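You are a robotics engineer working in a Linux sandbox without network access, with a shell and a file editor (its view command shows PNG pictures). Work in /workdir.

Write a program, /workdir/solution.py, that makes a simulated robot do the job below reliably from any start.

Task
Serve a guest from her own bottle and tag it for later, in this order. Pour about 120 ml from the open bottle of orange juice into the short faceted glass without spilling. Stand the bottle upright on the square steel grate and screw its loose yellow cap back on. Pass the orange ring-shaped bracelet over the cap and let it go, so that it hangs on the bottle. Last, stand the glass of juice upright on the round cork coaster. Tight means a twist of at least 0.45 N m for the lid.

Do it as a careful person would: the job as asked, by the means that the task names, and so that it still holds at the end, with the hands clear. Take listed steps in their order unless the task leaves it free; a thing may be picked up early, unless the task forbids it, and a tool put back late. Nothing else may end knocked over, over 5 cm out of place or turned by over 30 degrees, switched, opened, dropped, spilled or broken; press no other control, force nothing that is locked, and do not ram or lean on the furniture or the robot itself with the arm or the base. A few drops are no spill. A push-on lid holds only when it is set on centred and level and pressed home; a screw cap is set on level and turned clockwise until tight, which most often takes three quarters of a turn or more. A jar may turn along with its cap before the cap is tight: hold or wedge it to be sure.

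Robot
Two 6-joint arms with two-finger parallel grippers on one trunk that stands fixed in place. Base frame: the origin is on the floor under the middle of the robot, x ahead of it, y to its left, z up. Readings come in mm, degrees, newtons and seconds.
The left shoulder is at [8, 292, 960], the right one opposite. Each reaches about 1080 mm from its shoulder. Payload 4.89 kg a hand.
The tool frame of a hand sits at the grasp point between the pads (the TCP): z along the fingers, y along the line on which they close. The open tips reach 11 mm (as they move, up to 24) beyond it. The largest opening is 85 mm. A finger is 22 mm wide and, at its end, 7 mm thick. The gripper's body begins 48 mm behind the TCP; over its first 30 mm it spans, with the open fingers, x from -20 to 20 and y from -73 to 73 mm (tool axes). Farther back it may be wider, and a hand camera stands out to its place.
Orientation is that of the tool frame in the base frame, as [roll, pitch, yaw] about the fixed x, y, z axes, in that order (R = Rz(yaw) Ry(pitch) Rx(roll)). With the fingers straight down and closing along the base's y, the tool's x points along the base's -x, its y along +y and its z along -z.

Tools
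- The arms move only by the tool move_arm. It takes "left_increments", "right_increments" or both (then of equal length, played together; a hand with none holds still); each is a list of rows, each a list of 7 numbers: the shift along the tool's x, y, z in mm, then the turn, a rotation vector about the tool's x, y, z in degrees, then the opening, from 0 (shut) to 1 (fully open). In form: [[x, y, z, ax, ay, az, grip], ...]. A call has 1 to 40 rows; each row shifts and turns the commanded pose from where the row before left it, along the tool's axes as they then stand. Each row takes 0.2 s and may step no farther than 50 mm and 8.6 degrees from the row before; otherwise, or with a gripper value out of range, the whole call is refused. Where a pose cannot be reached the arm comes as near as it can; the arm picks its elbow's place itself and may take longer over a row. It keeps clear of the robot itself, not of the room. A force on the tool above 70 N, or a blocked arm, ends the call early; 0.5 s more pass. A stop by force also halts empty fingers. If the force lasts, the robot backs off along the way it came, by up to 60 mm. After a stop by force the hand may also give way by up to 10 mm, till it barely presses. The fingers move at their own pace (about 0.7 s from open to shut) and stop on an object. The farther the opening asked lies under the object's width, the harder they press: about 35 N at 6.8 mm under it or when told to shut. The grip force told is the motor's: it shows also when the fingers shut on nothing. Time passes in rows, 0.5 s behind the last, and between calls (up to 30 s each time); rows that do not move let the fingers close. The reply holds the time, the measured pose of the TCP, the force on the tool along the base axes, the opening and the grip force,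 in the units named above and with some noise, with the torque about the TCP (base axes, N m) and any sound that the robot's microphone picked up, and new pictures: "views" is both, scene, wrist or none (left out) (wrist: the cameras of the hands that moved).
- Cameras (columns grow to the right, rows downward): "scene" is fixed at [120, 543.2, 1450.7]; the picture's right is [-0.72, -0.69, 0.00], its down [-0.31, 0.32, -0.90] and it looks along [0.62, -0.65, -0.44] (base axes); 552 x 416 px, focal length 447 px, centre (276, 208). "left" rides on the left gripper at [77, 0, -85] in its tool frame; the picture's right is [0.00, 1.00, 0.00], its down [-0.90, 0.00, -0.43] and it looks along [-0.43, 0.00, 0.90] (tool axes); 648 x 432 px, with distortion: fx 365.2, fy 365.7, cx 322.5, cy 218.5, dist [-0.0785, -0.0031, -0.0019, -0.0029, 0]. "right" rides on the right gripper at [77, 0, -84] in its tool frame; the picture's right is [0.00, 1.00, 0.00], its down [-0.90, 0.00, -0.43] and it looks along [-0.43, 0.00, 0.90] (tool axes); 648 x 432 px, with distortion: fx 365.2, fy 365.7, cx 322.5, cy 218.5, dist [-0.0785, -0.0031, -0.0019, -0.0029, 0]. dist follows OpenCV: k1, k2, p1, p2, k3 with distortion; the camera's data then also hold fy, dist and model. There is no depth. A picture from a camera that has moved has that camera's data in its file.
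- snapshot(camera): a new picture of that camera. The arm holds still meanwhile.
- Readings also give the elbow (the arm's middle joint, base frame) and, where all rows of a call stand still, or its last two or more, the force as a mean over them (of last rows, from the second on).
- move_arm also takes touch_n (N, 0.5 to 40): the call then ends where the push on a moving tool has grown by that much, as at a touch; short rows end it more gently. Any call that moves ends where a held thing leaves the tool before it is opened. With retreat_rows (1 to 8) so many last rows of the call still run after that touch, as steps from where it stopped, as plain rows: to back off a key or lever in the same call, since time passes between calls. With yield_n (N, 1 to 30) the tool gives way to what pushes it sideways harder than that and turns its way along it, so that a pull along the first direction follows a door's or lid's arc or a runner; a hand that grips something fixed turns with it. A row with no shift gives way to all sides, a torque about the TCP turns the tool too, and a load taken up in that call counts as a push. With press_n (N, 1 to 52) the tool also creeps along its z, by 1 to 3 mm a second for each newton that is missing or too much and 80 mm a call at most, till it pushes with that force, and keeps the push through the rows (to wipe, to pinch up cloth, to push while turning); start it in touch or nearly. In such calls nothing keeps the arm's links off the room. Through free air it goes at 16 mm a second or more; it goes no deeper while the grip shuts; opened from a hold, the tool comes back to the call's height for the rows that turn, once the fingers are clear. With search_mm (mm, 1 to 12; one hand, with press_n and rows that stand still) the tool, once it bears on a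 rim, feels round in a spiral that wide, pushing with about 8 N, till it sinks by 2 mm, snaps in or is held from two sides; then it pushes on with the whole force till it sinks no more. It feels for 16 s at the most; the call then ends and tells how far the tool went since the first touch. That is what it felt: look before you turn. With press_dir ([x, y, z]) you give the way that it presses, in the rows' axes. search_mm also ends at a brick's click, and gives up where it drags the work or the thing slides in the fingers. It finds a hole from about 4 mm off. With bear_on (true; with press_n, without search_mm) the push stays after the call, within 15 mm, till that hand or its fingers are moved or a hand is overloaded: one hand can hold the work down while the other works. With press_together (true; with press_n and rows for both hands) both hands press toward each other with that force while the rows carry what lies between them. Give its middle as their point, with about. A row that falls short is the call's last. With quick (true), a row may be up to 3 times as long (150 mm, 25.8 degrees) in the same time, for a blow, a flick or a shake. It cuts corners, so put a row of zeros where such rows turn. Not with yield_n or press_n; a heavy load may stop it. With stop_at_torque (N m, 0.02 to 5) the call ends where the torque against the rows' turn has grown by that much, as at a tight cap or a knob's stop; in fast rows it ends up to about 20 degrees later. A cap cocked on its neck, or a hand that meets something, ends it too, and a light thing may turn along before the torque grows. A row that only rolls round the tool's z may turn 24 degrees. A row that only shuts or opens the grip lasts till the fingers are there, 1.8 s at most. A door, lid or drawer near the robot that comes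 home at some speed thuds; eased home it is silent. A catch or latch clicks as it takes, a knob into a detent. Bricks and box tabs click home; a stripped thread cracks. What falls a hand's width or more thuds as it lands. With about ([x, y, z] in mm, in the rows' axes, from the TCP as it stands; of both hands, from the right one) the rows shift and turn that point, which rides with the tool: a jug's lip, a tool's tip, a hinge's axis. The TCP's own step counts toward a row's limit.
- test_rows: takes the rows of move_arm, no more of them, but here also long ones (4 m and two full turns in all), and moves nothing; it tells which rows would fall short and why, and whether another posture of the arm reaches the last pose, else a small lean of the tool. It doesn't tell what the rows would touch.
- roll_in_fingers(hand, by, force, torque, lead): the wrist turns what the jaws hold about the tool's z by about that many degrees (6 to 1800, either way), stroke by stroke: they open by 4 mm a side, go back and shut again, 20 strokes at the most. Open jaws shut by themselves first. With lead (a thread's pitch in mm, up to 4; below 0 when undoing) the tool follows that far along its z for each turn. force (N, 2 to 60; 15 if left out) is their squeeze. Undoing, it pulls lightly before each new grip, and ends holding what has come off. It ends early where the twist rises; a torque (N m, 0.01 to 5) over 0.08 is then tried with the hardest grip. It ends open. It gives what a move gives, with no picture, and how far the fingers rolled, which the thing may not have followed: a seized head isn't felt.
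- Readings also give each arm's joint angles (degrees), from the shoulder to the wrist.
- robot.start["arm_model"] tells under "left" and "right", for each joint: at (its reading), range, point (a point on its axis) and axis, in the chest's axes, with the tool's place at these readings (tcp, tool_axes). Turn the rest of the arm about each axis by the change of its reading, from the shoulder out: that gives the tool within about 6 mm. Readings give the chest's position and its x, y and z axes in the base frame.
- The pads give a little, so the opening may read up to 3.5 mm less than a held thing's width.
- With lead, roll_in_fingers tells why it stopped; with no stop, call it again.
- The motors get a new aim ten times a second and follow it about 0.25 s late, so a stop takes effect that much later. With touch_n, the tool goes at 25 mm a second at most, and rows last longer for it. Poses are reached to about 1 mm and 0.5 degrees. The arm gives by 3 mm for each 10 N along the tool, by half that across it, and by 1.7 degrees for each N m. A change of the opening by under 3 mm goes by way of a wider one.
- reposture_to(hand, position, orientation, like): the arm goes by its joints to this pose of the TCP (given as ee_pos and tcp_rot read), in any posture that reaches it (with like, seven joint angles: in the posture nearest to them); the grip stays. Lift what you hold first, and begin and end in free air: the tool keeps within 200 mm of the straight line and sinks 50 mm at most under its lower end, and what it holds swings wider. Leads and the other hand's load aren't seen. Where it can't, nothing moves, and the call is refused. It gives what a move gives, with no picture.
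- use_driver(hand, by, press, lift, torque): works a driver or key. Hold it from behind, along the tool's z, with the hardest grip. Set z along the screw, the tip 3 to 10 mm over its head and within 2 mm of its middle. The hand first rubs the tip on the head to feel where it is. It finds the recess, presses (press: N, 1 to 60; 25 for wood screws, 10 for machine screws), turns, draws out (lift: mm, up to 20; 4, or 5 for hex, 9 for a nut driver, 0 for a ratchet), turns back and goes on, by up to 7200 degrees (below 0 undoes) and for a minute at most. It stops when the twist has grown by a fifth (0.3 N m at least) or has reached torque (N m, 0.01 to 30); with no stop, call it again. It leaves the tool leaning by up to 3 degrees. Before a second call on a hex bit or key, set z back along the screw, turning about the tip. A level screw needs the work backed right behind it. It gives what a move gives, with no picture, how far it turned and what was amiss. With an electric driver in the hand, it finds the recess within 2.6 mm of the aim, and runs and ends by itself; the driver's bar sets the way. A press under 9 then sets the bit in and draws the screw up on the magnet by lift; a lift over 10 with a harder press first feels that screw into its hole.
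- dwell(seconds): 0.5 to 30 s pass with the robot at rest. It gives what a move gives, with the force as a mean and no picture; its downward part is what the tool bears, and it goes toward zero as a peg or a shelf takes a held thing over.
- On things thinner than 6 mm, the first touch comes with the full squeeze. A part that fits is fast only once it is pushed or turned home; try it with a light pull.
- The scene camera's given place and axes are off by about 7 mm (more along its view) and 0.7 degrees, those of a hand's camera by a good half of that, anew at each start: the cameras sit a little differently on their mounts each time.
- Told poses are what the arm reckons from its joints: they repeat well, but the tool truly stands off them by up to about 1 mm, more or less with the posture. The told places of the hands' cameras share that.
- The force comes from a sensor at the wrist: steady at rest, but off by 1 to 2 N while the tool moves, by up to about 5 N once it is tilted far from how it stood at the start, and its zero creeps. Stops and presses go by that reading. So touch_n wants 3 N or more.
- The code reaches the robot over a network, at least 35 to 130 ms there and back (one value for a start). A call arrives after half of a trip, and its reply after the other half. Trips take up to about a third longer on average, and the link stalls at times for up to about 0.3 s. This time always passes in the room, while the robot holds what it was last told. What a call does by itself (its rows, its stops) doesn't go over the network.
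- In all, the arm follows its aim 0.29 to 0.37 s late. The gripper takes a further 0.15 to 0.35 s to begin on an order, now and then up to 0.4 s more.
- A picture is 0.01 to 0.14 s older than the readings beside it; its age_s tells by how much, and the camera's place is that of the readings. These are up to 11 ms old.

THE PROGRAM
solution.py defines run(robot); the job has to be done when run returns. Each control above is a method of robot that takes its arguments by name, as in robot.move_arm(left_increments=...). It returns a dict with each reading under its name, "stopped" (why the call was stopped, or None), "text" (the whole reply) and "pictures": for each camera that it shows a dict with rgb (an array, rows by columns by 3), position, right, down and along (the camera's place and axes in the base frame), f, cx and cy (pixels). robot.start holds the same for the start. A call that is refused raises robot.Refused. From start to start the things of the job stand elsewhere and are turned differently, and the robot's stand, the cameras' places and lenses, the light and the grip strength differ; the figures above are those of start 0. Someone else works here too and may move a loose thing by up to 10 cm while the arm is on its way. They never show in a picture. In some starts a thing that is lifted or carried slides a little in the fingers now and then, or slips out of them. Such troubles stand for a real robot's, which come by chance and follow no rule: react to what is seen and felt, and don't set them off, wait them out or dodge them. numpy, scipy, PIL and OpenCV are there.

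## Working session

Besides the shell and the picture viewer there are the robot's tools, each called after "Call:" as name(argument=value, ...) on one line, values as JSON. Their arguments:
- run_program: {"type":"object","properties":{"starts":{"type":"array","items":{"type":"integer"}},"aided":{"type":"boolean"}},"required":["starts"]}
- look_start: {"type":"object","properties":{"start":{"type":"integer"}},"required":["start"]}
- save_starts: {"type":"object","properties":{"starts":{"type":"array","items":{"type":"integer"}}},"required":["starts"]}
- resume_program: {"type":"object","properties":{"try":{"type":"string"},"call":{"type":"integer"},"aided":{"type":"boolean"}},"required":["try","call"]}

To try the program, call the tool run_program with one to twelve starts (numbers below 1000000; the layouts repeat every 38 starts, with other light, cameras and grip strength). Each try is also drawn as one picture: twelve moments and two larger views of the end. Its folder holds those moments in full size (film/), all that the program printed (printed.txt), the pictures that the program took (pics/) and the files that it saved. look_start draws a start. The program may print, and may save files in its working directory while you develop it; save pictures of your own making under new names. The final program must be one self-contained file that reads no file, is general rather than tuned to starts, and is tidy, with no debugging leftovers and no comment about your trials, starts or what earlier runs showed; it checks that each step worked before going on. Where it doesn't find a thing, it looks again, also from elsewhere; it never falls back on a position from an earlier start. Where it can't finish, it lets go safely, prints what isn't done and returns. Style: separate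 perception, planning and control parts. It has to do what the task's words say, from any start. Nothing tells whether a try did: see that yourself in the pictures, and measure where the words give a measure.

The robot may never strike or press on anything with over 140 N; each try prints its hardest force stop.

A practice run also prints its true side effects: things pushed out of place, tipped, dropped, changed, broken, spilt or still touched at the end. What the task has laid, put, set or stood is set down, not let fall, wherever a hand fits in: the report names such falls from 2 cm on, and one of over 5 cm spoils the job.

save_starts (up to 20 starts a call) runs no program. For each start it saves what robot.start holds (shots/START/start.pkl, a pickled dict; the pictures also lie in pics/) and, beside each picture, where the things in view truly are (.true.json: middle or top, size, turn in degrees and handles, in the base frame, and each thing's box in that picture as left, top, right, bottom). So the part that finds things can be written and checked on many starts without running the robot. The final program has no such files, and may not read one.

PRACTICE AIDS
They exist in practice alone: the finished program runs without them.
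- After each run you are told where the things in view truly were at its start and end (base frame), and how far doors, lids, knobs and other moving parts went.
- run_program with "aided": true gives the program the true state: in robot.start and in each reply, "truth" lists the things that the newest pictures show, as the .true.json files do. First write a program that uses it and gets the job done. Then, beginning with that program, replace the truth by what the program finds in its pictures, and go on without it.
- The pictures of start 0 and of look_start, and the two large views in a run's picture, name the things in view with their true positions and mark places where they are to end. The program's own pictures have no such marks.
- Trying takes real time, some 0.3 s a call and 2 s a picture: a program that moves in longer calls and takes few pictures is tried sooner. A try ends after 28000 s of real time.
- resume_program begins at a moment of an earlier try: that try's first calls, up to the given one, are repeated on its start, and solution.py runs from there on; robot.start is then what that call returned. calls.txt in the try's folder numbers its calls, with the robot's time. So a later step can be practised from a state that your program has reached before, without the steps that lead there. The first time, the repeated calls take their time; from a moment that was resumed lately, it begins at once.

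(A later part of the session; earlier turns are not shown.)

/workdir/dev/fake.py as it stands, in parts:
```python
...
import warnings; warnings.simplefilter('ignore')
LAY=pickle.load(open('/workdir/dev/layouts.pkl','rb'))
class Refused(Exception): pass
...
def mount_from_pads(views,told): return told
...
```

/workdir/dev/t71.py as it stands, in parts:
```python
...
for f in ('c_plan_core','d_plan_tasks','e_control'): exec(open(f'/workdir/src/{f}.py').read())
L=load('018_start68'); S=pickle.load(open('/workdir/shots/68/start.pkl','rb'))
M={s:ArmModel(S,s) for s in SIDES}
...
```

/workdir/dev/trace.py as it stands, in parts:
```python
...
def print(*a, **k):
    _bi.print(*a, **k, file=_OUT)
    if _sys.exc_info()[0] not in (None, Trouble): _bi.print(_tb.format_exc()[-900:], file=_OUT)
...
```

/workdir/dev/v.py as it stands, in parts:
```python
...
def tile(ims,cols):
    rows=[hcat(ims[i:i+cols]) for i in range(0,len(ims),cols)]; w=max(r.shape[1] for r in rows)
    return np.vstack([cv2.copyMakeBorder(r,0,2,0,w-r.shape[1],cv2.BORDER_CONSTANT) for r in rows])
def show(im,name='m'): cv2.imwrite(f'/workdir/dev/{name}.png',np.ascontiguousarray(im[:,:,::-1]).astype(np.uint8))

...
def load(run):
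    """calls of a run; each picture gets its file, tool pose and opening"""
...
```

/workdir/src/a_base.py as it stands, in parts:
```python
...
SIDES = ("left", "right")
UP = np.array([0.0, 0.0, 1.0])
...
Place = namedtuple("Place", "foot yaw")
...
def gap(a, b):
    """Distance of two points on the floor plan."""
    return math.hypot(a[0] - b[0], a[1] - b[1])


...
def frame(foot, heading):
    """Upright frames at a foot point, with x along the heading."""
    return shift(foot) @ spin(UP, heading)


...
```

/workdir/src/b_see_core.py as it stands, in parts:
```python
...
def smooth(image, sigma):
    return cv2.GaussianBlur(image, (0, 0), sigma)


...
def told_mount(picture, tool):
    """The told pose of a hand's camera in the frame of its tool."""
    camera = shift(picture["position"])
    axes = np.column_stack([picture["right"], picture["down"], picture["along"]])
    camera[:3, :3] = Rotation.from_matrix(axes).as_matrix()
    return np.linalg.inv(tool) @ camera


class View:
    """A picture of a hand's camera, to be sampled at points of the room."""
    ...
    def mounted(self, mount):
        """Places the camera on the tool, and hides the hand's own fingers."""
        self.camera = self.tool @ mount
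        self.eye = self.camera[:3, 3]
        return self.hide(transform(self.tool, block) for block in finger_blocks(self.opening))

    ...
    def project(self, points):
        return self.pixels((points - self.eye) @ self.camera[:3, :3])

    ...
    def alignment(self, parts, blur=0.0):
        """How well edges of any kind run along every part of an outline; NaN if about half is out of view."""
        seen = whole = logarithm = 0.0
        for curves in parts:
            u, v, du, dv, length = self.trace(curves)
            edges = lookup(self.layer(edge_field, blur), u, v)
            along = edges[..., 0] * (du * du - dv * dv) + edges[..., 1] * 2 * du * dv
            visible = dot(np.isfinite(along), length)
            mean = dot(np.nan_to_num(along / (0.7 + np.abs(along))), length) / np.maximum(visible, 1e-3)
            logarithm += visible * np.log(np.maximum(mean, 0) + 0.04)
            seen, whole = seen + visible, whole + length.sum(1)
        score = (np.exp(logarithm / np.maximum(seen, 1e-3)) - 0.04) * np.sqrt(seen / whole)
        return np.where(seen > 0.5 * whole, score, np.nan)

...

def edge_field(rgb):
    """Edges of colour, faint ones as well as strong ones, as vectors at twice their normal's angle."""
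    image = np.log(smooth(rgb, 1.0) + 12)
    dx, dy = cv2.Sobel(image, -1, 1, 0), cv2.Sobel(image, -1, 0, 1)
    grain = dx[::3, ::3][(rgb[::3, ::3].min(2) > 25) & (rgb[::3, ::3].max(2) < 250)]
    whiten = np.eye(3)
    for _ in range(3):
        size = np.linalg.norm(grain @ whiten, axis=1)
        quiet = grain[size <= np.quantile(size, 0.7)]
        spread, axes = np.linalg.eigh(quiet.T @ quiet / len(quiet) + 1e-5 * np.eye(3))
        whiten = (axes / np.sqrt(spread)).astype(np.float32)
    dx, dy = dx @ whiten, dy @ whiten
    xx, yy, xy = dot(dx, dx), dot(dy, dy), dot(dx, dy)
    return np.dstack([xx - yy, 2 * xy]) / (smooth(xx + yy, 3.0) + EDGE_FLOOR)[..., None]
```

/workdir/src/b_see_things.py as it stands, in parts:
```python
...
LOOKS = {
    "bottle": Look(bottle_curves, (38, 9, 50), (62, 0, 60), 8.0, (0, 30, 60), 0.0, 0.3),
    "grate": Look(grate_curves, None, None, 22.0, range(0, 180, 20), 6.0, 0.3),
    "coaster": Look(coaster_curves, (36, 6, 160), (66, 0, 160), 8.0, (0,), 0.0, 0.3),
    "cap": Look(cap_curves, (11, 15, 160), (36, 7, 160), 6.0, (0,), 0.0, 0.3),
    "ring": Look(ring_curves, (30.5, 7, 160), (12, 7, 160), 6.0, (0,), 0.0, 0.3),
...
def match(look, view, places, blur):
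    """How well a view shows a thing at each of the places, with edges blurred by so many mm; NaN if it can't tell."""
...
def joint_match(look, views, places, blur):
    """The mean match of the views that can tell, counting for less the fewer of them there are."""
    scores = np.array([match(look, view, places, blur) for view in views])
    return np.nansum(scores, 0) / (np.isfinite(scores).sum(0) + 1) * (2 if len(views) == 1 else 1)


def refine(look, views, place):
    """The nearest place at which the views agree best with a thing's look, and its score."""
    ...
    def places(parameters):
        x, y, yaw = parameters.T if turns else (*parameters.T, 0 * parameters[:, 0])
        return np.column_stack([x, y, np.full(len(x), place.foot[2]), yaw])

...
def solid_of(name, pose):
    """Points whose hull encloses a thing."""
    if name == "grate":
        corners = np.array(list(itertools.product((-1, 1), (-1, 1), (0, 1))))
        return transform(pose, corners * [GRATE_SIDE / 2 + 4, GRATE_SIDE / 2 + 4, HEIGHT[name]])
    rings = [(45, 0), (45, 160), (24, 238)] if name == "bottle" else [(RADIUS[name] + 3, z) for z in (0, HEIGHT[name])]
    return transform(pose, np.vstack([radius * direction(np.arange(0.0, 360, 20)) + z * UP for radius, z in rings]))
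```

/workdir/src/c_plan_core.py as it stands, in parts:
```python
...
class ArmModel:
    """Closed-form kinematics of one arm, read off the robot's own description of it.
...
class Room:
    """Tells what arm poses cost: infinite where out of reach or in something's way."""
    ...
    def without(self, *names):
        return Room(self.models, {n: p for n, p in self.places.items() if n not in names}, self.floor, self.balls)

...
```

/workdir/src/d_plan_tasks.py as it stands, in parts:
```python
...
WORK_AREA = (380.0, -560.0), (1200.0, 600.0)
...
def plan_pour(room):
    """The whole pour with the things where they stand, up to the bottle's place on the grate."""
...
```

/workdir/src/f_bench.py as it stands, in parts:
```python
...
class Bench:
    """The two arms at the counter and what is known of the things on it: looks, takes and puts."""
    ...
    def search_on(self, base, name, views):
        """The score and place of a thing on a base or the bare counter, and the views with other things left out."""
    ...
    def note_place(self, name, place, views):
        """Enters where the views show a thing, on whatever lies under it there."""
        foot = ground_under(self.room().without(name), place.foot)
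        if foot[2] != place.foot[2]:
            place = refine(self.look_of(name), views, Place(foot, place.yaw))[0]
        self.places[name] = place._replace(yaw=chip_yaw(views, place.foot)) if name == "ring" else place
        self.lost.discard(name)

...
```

```bash
cd /workdir && ls runs/026_start2007/pics | head -60 | tr '\n' ' '; cat runs/026_start2007/pics/$(ls runs/026_start2007/pics | grep json | sed -n 5p); echo; cat runs/026_start2007/calls.txt | awk '{printf "%s:%s ",$1,$4}'
```

```text
000_left.json 000_left.png 000_right.json 000_right.png 000_scene.json 000_scene.png 003_left.json 003_left.png 006_left.json 006_left.png 008_left.json 008_left.png 013_left.json 013_left.png 017_right.json 017_right.png 019_right.json 019_right.png 021_right.json 021_right.png 027_right.json 027_right.png {"position": [564.2, 140.5, 1314.3], "right": [0.0006, 1.0, -0.0053], "down": [0.9031, 0.0018, 0.4296], "along": [0.4296, -0.0051, -0.9031], "f": 365.2, "cx": 322.5, "cy": 218.5, "fy": 365.7, "dist": [-0.0785, -0.0031, -0.0019, -0.0029, 0], "model": "radial", "age_s": 0.03}
1:move_arm 2:move_arm 3:snapshot 4:move_arm 5:snapshot 6:move_arm 7:snapshot 8:move_arm 9:reposture_to 10:move_arm 11:snapshot 12:move_arm 13:move_arm 14:snapshot 15:move_arm 16:snapshot 17:move_arm 18:snapshot 19:move_arm 20:reposture_to 21:move_arm 22:snapshot 23:move_arm 24:dwell 25:move_arm 26:move_arm 27:dwell 28:move_arm 29:move_arm 30:dwell 31:move_arm 32:move_arm 33:dwell 34:move_arm 35:move_arm 36:dwell 37:move_arm 38:move_arm 39:dwell 40:move_arm 41:move_arm 42:dwell 43:move_arm 44:move_arm 45:dwell 46:move_arm 47:move_arm 48:dwell 49:move_arm 50:move_arm 51:dwell 52:move_arm 53:move_arm 54:move_arm 55:move_arm 56:move_arm 57:move_arm 
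```

View /workdir/runs/026_start2007/film.png

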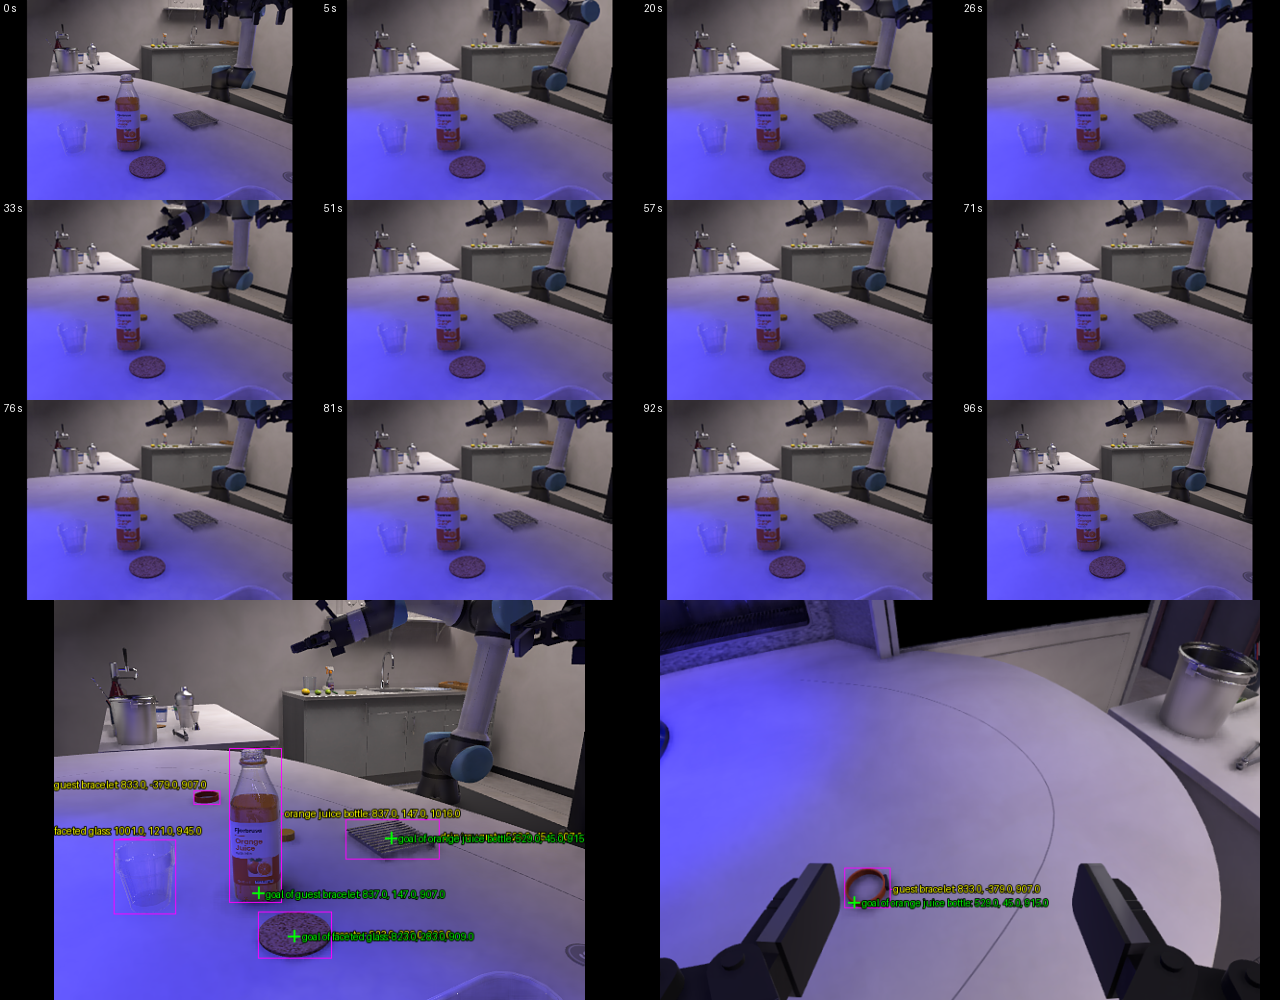

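```bash
cd /workdir && cat > dev/u.py <<'E'
"""views of a run without log: tool poses from the pictures' camera data"""
exec(open('/workdir/dev/v.py').read())
for f in ('c_plan_core','d_plan_tasks','e_control','f_bench'): exec(open(f'/workdir/src/{f}.py').read())
def upics(run):
    out=[]
    for f in sorted(glob.glob(f'/workdir/runs/{run}/pics/*.json')):
        if 'scene' in f or 'true' in f: continue
        p=json.load(open(f)); p['file']=f[:-4]+'png'; p['side']=f.split('_')[-1][:-5]; p['n']=int(f.split('/')[-1][:3]); out.append(p)
    return out
def uviews(run,opening=85.):
    P=upics(run); told={}; V=[]
    for p in P:
        cam=told_mount(p,np.eye(4))
        if p['n']==0:
            T=np.diag([1.,-1,-1,1]); T[:3,3]=cam[:3,3]-T[:3,:3]@np.array([77,0,-84.5]); told[p['side']]=np.linalg.inv(T)@cam; continue
        q=dict(p,rgb=cv2.imread(p['file'])[:,:,::-1]); v=View(q,cam@np.linalg.inv(told[p['side']]),opening,told[p['side']]); v.side=p['side']; v.n=p['n']; V.append(v)
    for s in SIDES:
        m=mount_from_pads([v for v in V if v.side==s][:4],told[s])
        for v in V:
            if v.side==s: v.mounted(m)
    return V
def usurvey(V):
    b=Bench.__new__(Bench); b.places={}; b.lost=set(); b.juice=0; b.room=lambda side=None:Room(None,b.places)
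    for name in ("bottle","grate","coaster","cap","ring","glass"):
        s,p,clear=b.search_on(None,name,V); b.note_place(name,p,clear); print(name,'%.2f'%s,b.places[name].foot,'%.0f'%b.places[name].yaw)
    return b
E
cat > dev/t75.py <<'E'
exec(open('/workdir/dev/u.py').read())
V=uviews('026_start2007'); b=usurvey(V)
c=np.array([1001,121,900.]); solids=[solid_of(n,frame(*p)) for n,p in b.places.items() if n!='glass']; C=[v.without(solids) for v in V]
for nm,pl in (('true',refine(LOOKS['glass'],C,Place(c,0.))),('found',(b.places['glass'],0))):
    print(nm,pl, np.array([match(LOOKS['glass'],v,np.array([[*pl[0].foot,0.]]),0.5)[0] for v in C]))
S=pickle.load(open('/workdir/shots/1019/start.pkl','rb')); M={s:ArmModel(S,s) for s in SIDES}
print(plan_pour(Room(M,b.places)).cost, plan_pour(Room(M,{**b.places,'glass':Place(c,0.)})).cost)
ims=[]
for v in V:
    im=v.rgb.astype(np.uint8).copy()
    for q,col in ((c,(0,255,0)),(b.places['glass'].foot,(255,0,0))):
        u,w=v.project(q+45*UP); cv2.circle(im,(int(u),int(w)),45,col,1)
    ims.append(cv2.resize(im,(432,288),interpolation=cv2.INTER_AREA))
show(tile(ims,3))
E
python dev/t75.py
```

```text
Traceback (most recent call last):
  File "/workdir/dev/t75.py", line 2, in <module>
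    V=uviews('026_start2007'); b=usurvey(V)
  File "<string>", line 18, in uviews
  File "<string>", line 191, in mount_from_pads
ValueError: All-NaN slice encountered
```

View /workdir/dev/m.png

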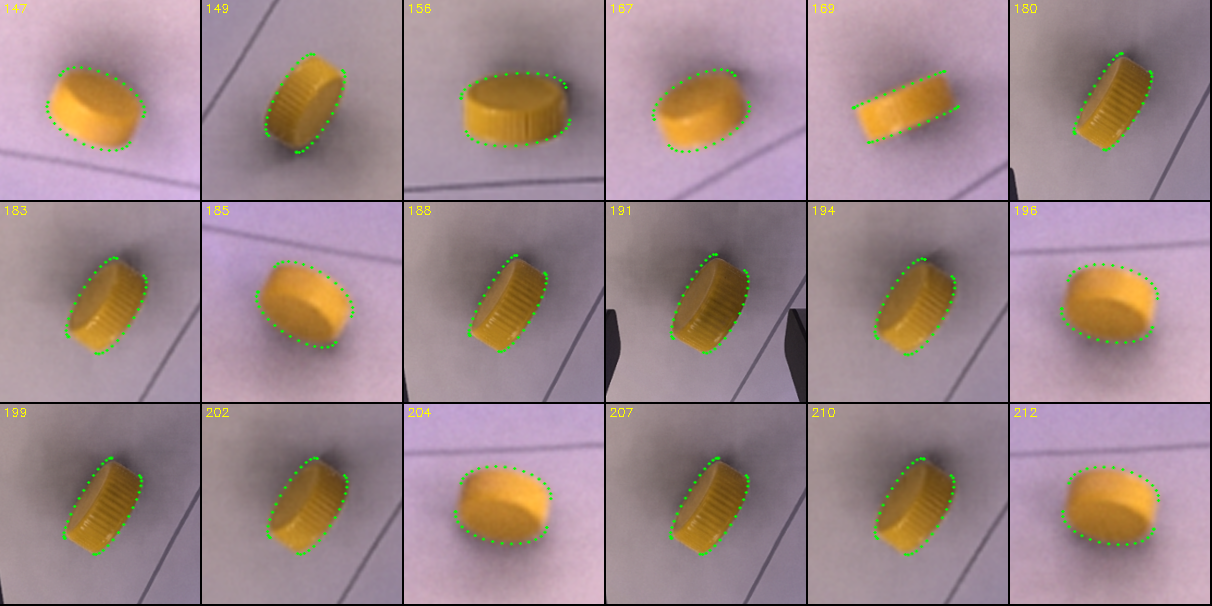

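```bash
cd /workdir && sed -i 's/np.diag(\[1.,-1,-1,1\])/np.diag([-1.,1,-1,1])/' dev/u.py && python dev/t75.py
```

```text
bottle 0.36 [837.05 146.1  900.  ] 73
grate 0.35 [526.23  49.07 900.  ] 4
coaster 0.45 [822.8 280.  900. ] 0
cap 0.39 [727.23 -47.48 900.  ] 0
ring 0.45 [ 836.56 -374.7   900.  ] 135
glass 0.14 [774.74 140.46 900.  ] 0
true (Place(foot=array([1002.75,  127.79,  900.  ]), yaw=0.0), np.float64(0.11678407837947209)) [  nan   nan   nan   nan   nan   nan 0.28  0.066]
found (Place(foot=array([774.74, 140.46, 900.  ]), yaw=np.float64(0.0)), 0) [  nan 0.186   nan 0.24    nan   nan   nan   nan]
inf 1.1234205318642405
```

View /workdir/dev/m.png

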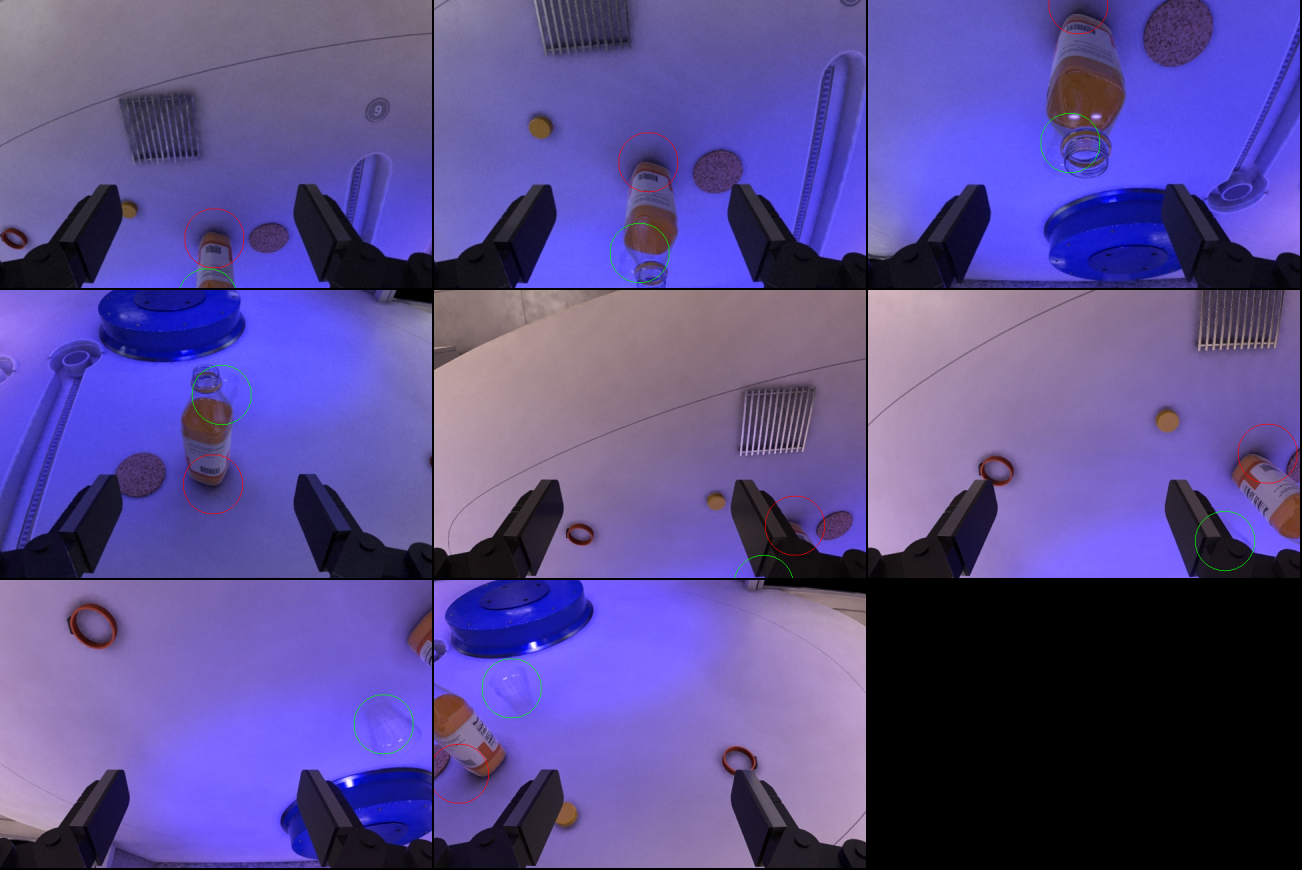

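```bash
cd /workdir && cat > dev/t76.py <<'E'
exec(open('/workdir/dev/u.py').read())
import os
LAY=pickle.load(open('/workdir/dev/layouts.pkl','rb'))
src=open('/workdir/src/b_see_core.py').read(); src=src[src.index('def edge_field'):]
def variant(sig):
    if sig is None: return _ef
    ns=dict(globals()); exec(src.replace("    dx, dy = cv2.Sobel","    image = image - smooth(image, %f)\n    dx, dy = cv2.Sobel"%sig),ns); return ns['edge_field']
_ef=edge_field; VAR={k:variant(k) for k in (None,3.0,6.0)}
runs=sorted(d.split('/')[-1] for p in ('015','016','018','023','026') for d in glob.glob(f'/workdir/runs/{p}_start*'))[int(sys.argv[1])::2]
out={}
for run in runs:
    k=int(run.split('start')[1])%38
    if run=='018_start68': continue
    _up=upics; upics=lambda r:_up(r)[:10]; V=uviews(run)[:8]; upics=_up
    P={n:Place(np.array(p[0],float),p[1]) for n,p in LAY[k].items()}; c=P['glass'].foot
    C=[v.without([solid_of(n,frame(*p)) for n,p in P.items() if n!='glass']) for v in V]; row=[]
    for key,f in VAR.items():
        edge_field=f; look=LOOKS['glass']
        xs,ys=(np.arange(a,b+6,6.) for a,b in zip(*WORK_AREA)); places=np.array(np.meshgrid(xs,ys,[900.],[0.])).reshape(4,-1).T
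        sc=joint_match(look,C,places,3.0); d=np.linalg.norm(places[:,:2]-c[:2],axis=1); tc=sc[d<12].max(); t=refine(look,C,Place(c,0.))[1]
        sc[d<45]=-1; fc=sc.max(); fs=[]
        for _ in range(3):
            b=places[sc.argmax()]; p,s=refine(look,C,Place(b[:3],0.)); sc[np.linalg.norm(places[:,:2]-b[:2],axis=1)<25]=-1
            if gap(p.foot,c)>25: fs.append((s,gap(p.foot,P['bottle'].foot)))
        row.append((tc,fc,t,*max(fs,default=(0,0))))
    out[run]=row; print(run,k,' | '.join('%.2f/%.2f %.2f/%.2f %3.0f'%r for r in row),flush=True)
E
(python dev/t76.py 0 > dev/o0.txt 2>&1 & python dev/t76.py 1 > dev/o1.txt 2>&1; wait); sort -k4 dev/o0.txt dev/o1.txt
```

```text
026_start2007 31 0.08/0.13 0.12/0.14  60 | 0.09/0.08 0.15/0.13 206 | 0.10/0.09 0.14/0.11 208
016_start77 1 0.15/0.09 0.15/0.11 839 | 0.12/0.08 0.13/0.10 939 | 0.16/0.09 0.16/0.09 387
026_start2009 33 0.19/0.12 0.17/0.12 670 | 0.15/0.11 0.16/0.12 665 | 0.16/0.12 0.16/0.14 249
023_start1018 30 0.20/0.08 0.21/0.10 862 | 0.14/0.06 0.16/0.09 812 | 0.17/0.08 0.19/0.10 886
016_start44 6 0.17/0.10 0.21/0.12 705 | 0.12/0.10 0.14/0.11 760 | 0.15/0.09 0.18/0.10 760
026_start2008 32 0.21/0.12 0.21/0.13 638 | 0.17/0.10 0.21/0.12 599 | 0.20/0.10 0.24/0.12 607
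023_start1036 10 0.21/0.17 0.21/0.18  44 | 0.14/0.09 0.16/0.09 505 | 0.19/0.09 0.20/0.09 504
018_start67 29 0.21/0.10 0.22/0.10 684 | 0.16/0.08 0.18/0.10 504 | 0.18/0.09 0.19/0.10 504
016_start59 21 0.22/0.10 0.22/0.11 789 | 0.16/0.07 0.17/0.09 530 | 0.19/0.09 0.19/0.11 791
023_start1000 12 0.22/0.12 0.22/0.13 536 | 0.15/0.10 0.16/0.11 712 | 0.18/0.10 0.19/0.11 705
016_start55 17 0.23/0.13 0.22/0.13 901 | 0.17/0.12 0.17/0.12 897 | 0.20/0.12 0.20/0.13 901
023_start1010 22 0.21/0.08 0.23/0.12 527 | 0.15/0.09 0.17/0.10 754 | 0.18/0.09 0.20/0.10 754
018_start75 37 0.18/0.11 0.23/0.12 597 | 0.12/0.09 0.17/0.10 526 | 0.14/0.09 0.19/0.11 526
015_start57 19 0.21/0.11 0.23/0.12 913 | 0.14/0.12 0.16/0.13 916 | 0.19/0.12 0.21/0.13 915
018_start70 32 0.19/0.12 0.23/0.13 634 | 0.16/0.10 0.18/0.12 600 | 0.18/0.10 0.22/0.11 602
026_start2010 34 0.23/0.09 0.24/0.09 600 | 0.18/0.08 0.19/0.11 603 | 0.22/0.09 0.24/0.12 603
023_start1029 3 0.22/0.08 0.24/0.10 602 | 0.14/0.08 0.15/0.09 602 | 0.18/0.08 0.19/0.09 287
015_start39 1 0.20/0.10 0.24/0.10 749 | 0.16/0.08 0.21/0.10 415 | 0.18/0.09 0.24/0.11 731
023_start1034 8 0.23/0.10 0.24/0.11 674 | 0.16/0.10 0.15/0.11 674 | 0.19/0.10 0.18/0.12 279
026_start2006 30 0.21/0.09 0.24/0.12 876 | 0.15/0.06 0.16/0.09 810 | 0.19/0.08 0.20/0.10 616
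015_start45 7 0.22/0.13 0.24/0.14 647 | 0.15/0.10 0.19/0.14 588 | 0.17/0.13 0.21/0.13 587
015_start51 13 0.20/0.13 0.24/0.15  36 | 0.13/0.11 0.19/0.12 490 | 0.18/0.11 0.23/0.13 490
023_start1028 2 0.23/0.09 0.25/0.10 853 | 0.12/0.08 0.13/0.10 855 | 0.16/0.08 0.17/0.10 563
026_start2005 29 0.22/0.09 0.25/0.11 678 | 0.15/0.08 0.17/0.10 678 | 0.18/0.08 0.21/0.11 633
023_start1030 4 0.23/0.10 0.25/0.12 231 | 0.14/0.09 0.17/0.11 231 | 0.19/0.09 0.21/0.12 581
023_start1008 20 0.23/0.14 0.25/0.15  44 | 0.14/0.10 0.15/0.11 599 | 0.17/0.10 0.18/0.12 598
016_start49 11 0.23/0.13 0.25/0.15 529 | 0.14/0.07 0.16/0.10 675 | 0.19/0.12 0.21/0.14 531
026_start2003 27 0.24/0.09 0.26/0.12 592 | 0.14/0.08 0.16/0.08 714 | 0.19/0.09 0.22/0.10 565
018_start73 35 0.26/0.15 0.26/0.15  62 | 0.20/0.08 0.21/0.11 645 | 0.23/0.09 0.24/0.12 728
026_start2002 26 0.27/0.07 0.28/0.09 954 | 0.18/0.07 0.16/0.10 951 | 0.21/0.08 0.20/0.11 952
018_start62 24 0.25/0.11 0.28/0.12 877 | 0.18/0.09 0.22/0.12 878 | 0.21/0.10 0.25/0.12 877
026_start2011 35 0.25/0.16 0.28/0.17  60 | 0.22/0.07 0.23/0.10 699 | 0.25/0.09 0.27/0.10 729
023_start1015 27 0.27/0.09 0.29/0.10 711 | 0.20/0.07 0.22/0.11 596 | 0.25/0.08 0.27/0.10 717
018_start74 36 0.26/0.10 0.29/0.12 731 | 0.19/0.11 0.21/0.12 731 | 0.23/0.11 0.25/0.13 735
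023_start62 24 0.25/0.11 0.29/0.13 877 | 0.19/0.10 0.22/0.12 877 | 0.22/0.10 0.25/0.12 877
018_start85 9 0.30/0.11 0.29/0.14 729 | 0.23/0.10 0.23/0.12 680 | 0.26/0.10 0.26/0.12 401
026_start2001 25 0.28/0.11 0.30/0.12 606 | 0.16/0.11 0.18/0.13 601 | 0.21/0.11 0.23/0.11 280
016_start47 9 0.29/0.11 0.31/0.12 328 | 0.20/0.10 0.21/0.11 631 | 0.24/0.14 0.27/0.14 326
018_start61 23 0.31/0.11 0.31/0.12 631 | 0.25/0.10 0.23/0.12 663 | 0.28/0.10 0.26/0.11 662
023_start1003 15 0.28/0.11 0.31/0.12 725 | 0.22/0.10 0.24/0.12 733 | 0.25/0.10 0.28/0.10 470
018_start63 25 0.28/0.12 0.31/0.13 604 | 0.14/0.10 0.16/0.12 601 | 0.19/0.10 0.22/0.12 633
015_start52 14 0.30/0.14 0.31/0.15  58 | 0.23/0.12 0.21/0.11 528 | 0.26/0.13 0.25/0.13 527
018_start66 28 0.27/0.13 0.32/0.16 579 | 0.20/0.08 0.23/0.10 781 | 0.25/0.15 0.29/0.16 584
015_start38 0 0.27/0.14 0.33/0.16 609 | 0.19/0.11 0.24/0.14 547 | 0.22/0.11 0.29/0.13 546
018_start64 26 0.33/0.09 0.34/0.11 949 | 0.19/0.08 0.18/0.10 267 | 0.24/0.12 0.23/0.13 952
015_start43 5 0.32/0.08 0.35/0.09 924 | 0.21/0.08 0.23/0.09 917 | 0.26/0.09 0.27/0.10 853
016_start56 18 0.31/0.12 0.35/0.12 648 | 0.19/0.11 0.21/0.12 770 | 0.24/0.12 0.27/0.12 771
026_start2004 28 0.31/0.13 0.35/0.15 579 | 0.24/0.08 0.26/0.09 781 | 0.28/0.13 0.32/0.15 582
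016_start54 16 0.30/0.11 0.36/0.11 579 | 0.22/0.10 0.26/0.12 577 | 0.25/0.11 0.31/0.12 577
015_start72 34 0.32/0.12 0.36/0.15 621 | 0.24/0.09 0.29/0.12 622 | 0.29/0.10 0.33/0.13 622
026_start2000 24 0.31/0.10 0.37/0.11 872 | 0.21/0.10 0.25/0.14 872 | 0.25/0.10 0.31/0.13 872
```

```bash
cd /workdir && cat > dev/t77.py <<'E'
exec(open('/workdir/dev/u.py').read())
P=upics('026_start2005')[-19:-5]; ims=[]
for p in P:
    im=cv2.imread(p['file'])[:,:,::-1].copy(); im=cv2.resize(im,(324,216),interpolation=cv2.INTER_AREA); cv2.putText(im,'%d %s'%(p['n'],p['side']),(3,12),0,0.4,(255,255,0)); ims.append(im)
show(tile(ims,4))
E
python dev/t77.py
```

```text
(no output)
```

View /workdir/dev/m.png

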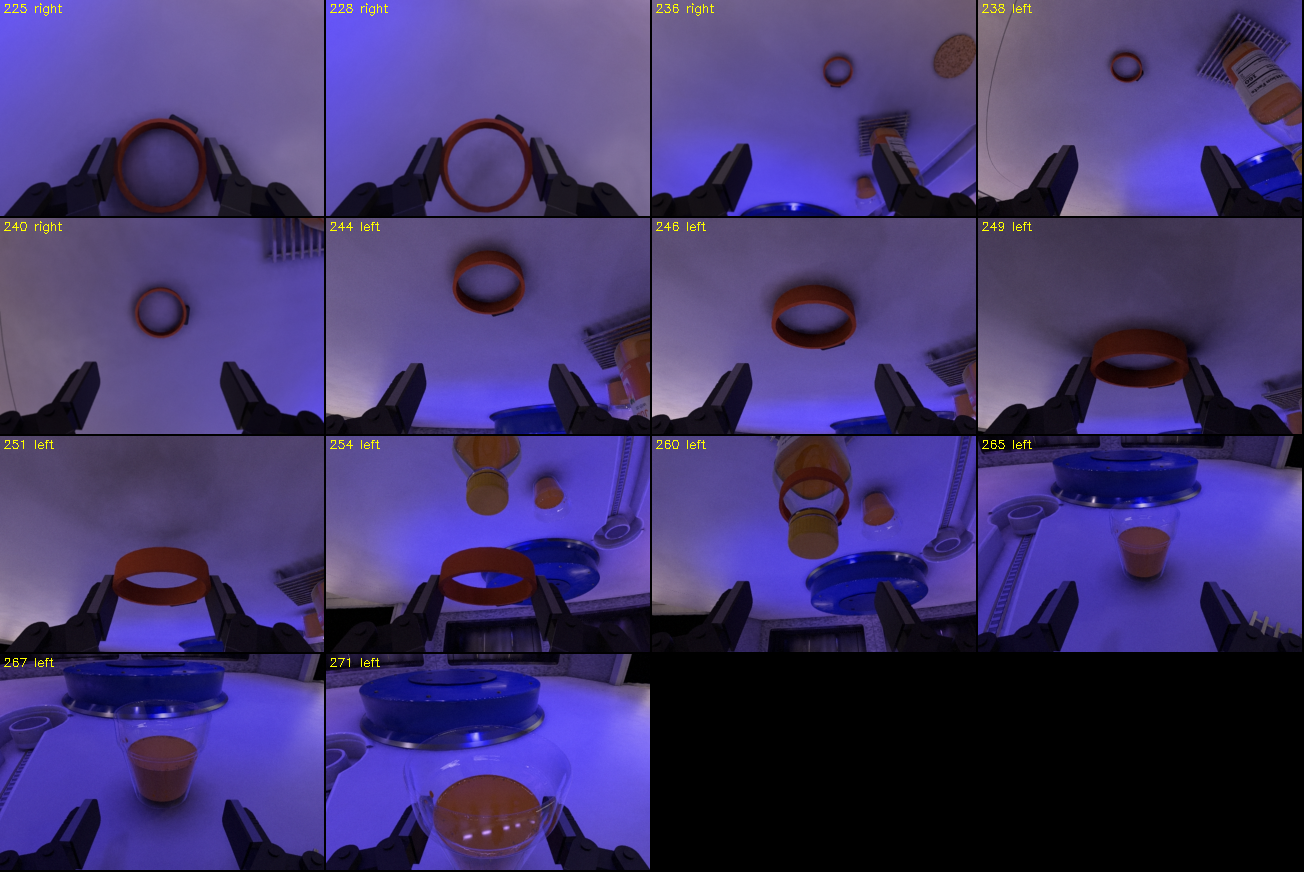

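```bash
cd /workdir && python - <<'E'
exec(open('/workdir/dev/u.py').read())
P={p['n']:p for p in upics('026_start2005')}; ims=[]
def z(p,x,y,h,g=2.0): 
    im=cv2.imread(p['file'])[:,:,::-1].astype(np.float32)[max(0,y-h):y+h,x-h:x+h]; return np.clip(cv2.resize(im,(400,400),interpolation=cv2.INTER_CUBIC)*g,0,255)
ims=[z(P[228],350,260,50),z(P[240],345,190,45),z(P[244],335,150,60),z(P[246],340,220,60),z(P[251],340,300,70),z(P[260],325,140,90)]
show(tile(ims,3))
E
```

```text
(no output)
```

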